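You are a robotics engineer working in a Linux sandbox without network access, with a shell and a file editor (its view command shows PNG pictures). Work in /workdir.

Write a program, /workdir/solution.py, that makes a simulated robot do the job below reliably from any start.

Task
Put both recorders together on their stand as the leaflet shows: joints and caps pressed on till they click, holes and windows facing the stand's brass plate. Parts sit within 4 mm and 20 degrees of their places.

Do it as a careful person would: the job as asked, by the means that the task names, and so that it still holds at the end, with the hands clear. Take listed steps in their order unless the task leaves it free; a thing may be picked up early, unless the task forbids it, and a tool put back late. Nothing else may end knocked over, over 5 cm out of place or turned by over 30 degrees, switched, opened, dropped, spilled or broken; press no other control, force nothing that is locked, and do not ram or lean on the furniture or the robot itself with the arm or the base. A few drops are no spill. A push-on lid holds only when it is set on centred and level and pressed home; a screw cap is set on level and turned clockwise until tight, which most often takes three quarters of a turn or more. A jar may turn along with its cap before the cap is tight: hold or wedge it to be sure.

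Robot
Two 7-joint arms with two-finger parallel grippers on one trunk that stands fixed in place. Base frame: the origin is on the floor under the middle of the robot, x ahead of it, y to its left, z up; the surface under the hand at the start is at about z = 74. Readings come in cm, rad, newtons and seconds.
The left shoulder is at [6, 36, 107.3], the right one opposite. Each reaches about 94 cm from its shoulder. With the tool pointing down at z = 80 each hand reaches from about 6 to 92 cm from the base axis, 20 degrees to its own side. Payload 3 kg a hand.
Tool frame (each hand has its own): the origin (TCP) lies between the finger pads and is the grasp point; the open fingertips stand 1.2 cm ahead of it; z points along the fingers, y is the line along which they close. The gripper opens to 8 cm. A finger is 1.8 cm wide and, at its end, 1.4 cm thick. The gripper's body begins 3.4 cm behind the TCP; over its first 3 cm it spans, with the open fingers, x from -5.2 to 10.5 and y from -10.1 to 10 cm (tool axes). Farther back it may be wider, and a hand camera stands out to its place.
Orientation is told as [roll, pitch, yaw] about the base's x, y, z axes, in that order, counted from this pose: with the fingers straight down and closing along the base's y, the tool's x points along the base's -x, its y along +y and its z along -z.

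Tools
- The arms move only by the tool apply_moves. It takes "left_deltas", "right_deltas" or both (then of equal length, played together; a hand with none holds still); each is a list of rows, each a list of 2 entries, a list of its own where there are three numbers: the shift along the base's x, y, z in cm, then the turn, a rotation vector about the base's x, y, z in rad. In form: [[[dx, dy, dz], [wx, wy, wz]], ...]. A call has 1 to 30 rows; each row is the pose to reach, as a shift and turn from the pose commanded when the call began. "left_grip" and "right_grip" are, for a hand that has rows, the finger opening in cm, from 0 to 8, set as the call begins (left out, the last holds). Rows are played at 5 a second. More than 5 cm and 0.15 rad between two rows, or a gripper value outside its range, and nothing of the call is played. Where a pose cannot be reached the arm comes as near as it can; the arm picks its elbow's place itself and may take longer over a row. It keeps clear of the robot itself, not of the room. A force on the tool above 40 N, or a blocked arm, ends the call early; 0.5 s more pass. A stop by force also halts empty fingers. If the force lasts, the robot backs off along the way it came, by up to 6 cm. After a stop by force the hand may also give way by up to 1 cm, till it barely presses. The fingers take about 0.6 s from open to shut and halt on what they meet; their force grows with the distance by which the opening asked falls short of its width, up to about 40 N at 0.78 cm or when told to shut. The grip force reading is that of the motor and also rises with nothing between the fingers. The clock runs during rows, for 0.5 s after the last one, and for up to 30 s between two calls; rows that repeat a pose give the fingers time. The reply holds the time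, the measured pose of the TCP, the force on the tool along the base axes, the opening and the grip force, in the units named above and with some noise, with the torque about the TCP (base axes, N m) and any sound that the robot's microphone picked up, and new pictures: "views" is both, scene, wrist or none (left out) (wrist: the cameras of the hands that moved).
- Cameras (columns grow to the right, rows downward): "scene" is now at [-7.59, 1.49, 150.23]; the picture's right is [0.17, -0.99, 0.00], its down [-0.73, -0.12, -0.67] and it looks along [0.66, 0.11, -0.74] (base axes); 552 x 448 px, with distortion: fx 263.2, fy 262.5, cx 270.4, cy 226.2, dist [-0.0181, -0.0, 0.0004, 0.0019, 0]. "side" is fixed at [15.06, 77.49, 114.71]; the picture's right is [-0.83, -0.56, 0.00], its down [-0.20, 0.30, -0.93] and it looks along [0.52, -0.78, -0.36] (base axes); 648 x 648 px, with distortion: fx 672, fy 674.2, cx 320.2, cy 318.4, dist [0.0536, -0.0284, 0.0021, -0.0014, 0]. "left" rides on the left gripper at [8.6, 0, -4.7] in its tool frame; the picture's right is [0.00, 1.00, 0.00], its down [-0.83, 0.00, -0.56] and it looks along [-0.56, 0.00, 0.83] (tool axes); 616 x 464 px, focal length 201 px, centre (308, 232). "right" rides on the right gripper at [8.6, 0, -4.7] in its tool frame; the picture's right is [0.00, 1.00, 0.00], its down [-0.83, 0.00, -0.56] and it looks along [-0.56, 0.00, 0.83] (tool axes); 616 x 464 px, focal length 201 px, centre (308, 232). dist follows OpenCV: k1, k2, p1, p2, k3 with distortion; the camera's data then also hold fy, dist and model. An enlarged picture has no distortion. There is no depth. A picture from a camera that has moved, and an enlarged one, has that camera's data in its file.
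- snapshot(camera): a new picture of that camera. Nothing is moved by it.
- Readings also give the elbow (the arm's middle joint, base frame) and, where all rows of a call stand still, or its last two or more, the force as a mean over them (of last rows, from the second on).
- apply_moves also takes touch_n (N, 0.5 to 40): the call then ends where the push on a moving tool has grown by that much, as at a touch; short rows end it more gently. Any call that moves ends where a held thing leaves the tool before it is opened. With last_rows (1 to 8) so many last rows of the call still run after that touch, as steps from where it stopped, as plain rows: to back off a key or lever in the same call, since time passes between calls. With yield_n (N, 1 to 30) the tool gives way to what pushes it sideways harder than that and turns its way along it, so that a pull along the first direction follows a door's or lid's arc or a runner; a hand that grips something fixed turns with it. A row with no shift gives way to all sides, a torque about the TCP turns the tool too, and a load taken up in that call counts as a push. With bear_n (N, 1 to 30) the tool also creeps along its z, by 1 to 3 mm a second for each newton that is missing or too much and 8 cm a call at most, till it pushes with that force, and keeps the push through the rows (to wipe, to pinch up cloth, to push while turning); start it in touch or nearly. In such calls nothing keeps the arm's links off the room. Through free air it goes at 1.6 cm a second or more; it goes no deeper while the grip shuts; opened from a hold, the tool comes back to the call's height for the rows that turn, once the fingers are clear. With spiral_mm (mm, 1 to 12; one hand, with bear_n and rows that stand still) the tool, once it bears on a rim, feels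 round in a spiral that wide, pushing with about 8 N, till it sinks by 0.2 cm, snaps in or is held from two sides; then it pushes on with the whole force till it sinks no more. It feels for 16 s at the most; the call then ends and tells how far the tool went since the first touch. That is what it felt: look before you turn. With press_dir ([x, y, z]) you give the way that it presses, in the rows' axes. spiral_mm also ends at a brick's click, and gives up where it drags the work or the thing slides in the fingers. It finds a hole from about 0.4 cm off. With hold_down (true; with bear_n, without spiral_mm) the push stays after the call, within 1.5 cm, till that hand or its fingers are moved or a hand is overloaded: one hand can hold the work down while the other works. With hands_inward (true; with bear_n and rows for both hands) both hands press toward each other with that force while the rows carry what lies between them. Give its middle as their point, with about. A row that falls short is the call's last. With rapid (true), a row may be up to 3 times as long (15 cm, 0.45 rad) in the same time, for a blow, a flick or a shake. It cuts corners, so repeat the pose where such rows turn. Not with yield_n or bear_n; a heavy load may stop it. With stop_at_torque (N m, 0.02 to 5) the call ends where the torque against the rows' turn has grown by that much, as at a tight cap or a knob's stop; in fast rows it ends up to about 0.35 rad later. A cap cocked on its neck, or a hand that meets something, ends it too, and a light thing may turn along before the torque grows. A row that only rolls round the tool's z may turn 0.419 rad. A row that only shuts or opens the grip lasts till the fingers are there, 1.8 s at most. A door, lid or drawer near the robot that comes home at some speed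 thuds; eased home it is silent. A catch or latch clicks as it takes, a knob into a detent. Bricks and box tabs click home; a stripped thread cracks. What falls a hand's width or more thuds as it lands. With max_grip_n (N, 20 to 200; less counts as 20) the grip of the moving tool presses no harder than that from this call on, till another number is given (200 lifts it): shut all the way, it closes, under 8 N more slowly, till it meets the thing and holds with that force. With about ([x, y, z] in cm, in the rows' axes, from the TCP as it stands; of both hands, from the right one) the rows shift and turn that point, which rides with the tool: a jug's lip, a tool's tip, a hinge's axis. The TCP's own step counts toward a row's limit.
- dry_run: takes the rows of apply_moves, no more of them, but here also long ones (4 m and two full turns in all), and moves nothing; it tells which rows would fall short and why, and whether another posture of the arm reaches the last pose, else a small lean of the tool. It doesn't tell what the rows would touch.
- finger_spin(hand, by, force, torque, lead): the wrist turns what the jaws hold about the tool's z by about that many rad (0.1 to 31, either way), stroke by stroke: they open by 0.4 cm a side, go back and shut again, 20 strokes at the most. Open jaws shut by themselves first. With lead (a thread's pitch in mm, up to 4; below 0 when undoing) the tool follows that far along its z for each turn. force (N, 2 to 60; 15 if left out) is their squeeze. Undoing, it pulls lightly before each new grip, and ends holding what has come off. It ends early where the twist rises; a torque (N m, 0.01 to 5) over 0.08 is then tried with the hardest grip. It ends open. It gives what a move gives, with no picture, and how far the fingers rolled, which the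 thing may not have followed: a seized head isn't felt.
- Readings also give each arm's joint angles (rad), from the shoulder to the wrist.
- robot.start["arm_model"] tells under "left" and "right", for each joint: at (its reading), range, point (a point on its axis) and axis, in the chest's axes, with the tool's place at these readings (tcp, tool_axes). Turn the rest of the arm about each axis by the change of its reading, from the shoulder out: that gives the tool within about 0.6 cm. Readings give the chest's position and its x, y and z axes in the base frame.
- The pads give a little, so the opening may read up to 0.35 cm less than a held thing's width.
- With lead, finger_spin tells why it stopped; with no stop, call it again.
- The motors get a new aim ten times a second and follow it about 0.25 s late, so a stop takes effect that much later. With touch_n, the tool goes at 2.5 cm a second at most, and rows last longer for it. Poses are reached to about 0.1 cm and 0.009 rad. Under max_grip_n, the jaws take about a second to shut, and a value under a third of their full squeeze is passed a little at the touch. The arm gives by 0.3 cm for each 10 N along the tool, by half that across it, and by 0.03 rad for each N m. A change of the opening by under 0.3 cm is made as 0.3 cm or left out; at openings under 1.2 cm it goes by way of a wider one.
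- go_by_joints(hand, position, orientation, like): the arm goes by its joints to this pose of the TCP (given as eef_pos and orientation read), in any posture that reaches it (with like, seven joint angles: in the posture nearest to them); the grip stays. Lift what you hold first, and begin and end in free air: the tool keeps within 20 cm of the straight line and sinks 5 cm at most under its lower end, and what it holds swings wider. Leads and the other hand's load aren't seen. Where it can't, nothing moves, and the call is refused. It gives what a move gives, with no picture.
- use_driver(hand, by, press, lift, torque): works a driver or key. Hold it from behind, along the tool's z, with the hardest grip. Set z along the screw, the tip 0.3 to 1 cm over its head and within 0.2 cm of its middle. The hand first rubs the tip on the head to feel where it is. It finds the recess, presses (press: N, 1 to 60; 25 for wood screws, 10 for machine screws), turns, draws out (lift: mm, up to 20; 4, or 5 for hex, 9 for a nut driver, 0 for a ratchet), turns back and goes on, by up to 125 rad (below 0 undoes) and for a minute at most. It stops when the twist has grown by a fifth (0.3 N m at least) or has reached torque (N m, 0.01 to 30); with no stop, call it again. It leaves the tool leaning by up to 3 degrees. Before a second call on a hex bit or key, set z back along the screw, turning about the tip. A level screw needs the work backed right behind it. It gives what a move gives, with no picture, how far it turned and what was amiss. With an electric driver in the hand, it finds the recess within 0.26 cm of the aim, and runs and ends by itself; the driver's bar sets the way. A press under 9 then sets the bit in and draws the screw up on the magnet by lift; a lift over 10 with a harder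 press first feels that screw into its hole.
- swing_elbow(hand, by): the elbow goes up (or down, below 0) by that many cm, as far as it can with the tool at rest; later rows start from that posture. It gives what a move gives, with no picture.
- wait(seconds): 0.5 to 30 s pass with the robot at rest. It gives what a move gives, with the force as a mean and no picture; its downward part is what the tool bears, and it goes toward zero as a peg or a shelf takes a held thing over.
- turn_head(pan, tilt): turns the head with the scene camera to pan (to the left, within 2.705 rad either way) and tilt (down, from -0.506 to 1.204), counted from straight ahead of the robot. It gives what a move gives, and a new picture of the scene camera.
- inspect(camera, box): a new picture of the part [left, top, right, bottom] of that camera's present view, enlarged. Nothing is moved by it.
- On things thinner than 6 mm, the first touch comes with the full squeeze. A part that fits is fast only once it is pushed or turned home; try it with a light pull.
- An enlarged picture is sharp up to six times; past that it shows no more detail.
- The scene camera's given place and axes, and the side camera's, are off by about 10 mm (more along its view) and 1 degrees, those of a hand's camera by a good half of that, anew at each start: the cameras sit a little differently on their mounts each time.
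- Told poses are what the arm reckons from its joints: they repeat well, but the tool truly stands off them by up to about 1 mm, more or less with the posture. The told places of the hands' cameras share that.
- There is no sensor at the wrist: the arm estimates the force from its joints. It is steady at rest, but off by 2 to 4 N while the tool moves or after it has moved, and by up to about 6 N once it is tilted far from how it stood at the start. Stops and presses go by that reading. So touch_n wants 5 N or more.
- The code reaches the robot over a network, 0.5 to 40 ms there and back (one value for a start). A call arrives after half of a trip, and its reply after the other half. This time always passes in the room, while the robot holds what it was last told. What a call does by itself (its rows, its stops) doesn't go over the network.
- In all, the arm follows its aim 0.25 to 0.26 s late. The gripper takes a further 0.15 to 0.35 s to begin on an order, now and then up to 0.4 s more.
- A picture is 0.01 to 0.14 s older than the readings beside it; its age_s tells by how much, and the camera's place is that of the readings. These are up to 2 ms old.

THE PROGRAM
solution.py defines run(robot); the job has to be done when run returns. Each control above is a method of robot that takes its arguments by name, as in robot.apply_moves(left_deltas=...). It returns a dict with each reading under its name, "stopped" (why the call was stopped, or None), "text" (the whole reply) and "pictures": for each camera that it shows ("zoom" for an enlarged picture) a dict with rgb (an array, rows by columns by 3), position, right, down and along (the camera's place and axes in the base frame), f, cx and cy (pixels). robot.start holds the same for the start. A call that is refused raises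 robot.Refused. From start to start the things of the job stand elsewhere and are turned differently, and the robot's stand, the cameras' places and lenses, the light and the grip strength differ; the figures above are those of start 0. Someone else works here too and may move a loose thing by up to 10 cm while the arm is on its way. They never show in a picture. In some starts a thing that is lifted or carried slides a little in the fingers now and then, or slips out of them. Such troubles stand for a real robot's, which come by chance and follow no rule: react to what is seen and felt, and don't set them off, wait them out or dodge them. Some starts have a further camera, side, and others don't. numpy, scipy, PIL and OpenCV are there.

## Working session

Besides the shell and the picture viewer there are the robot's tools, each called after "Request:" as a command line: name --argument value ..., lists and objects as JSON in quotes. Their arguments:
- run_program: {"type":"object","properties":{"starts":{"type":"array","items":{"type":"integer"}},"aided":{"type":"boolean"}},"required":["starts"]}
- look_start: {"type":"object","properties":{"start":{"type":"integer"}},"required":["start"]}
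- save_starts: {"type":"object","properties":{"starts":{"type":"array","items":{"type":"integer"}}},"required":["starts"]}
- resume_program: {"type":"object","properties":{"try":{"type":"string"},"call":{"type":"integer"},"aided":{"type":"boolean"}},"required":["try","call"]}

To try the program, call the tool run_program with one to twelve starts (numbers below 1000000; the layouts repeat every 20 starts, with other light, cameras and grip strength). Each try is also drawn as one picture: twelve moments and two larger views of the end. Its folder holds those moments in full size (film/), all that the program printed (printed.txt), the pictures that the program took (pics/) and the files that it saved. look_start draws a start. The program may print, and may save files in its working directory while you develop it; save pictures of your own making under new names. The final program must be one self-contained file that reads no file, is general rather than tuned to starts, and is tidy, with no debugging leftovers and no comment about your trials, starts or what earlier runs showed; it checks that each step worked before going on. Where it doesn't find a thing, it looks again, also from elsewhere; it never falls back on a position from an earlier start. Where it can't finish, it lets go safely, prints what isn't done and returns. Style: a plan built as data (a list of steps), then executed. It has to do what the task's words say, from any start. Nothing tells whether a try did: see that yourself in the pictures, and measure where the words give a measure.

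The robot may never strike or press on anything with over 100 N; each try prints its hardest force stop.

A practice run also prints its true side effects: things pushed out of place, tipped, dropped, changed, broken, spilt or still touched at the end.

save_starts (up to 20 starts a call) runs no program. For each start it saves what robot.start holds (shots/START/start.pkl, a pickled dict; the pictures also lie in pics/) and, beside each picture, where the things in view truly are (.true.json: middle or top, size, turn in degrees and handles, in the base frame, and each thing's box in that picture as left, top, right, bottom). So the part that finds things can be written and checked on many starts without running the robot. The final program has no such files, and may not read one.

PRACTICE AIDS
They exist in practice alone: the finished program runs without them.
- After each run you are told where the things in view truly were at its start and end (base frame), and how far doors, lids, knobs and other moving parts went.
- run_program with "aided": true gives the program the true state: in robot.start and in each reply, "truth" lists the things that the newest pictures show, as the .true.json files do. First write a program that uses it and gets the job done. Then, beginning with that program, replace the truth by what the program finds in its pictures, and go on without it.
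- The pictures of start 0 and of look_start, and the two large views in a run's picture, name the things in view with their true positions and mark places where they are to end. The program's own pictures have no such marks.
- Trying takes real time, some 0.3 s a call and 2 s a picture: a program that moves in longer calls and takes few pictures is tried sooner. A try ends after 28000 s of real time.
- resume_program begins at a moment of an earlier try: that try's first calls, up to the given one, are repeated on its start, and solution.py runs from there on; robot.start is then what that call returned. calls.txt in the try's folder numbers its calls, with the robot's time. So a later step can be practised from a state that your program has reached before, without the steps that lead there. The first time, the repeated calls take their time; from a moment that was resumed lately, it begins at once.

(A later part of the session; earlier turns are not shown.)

```bash
cd /workdir; sed -n 35p dev/spy.py | cut -c190-420; echo "--- joint presses in logged runs: total / with a click heard"; for d in runs/029_* runs/031_*; do L=$(grep -E " (press|push_home) (cream head|cream cap|brown body|brown head|brown cap)" $d/log.txt); echo "$(basename $d) $(echo "$L" | wc -l) / $(echo "$L" | grep -cE '[0-9)](S|S?!)')"; done; grep -h "heard: snap" runs/*/printed.txt runs/*/log.txt | cut -c1-160 | head -4
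```

```text
 '')+'S'*bool(r['stopped'])+'!'*('snap' in r['text']))
--- joint presses in logged runs: total / with a click heard
029_start280 5 / 5
029_start281 5 / 5
029_start282 5 / 5
029_start283 5 / 5
029_start284 5 / 5
029_start285 5 / 5
029_start286 5 / 5
029_start287 5 / 5
029_start288 5 / 5
029_start289 5 / 5
029_start290 5 / 5
029_start291 5 / 5
031_start315 5 / 5
031_start335 5 / 5
down 100.6 [60.22, 5.0, 96.0] [2.283, 1.566, 0.532] F [-3.7, -2.0, 13.8] M [0.31, -0.18, 0.33] gap 1.76 40.3 heard: snap
 117  171.8 c 15.2    ! apply_moves None heard: snap
 169  241.0 c 17.6    ! apply_moves None heard: snap
 293  409.8 c 26.4    ! apply_moves None heard: snap
```

```bash
cd /workdir; L=$(cat runs/029_*/log.txt runs/031_*/log.txt | grep -E " (press|push_home) (cream head|cream cap|brown body|brown head|brown cap)"); echo "presses: $(echo "$L" | wc -l), click heard: $(echo "$L" | grep -c '!')"
```

```text
presses: 70, click heard: 70
```

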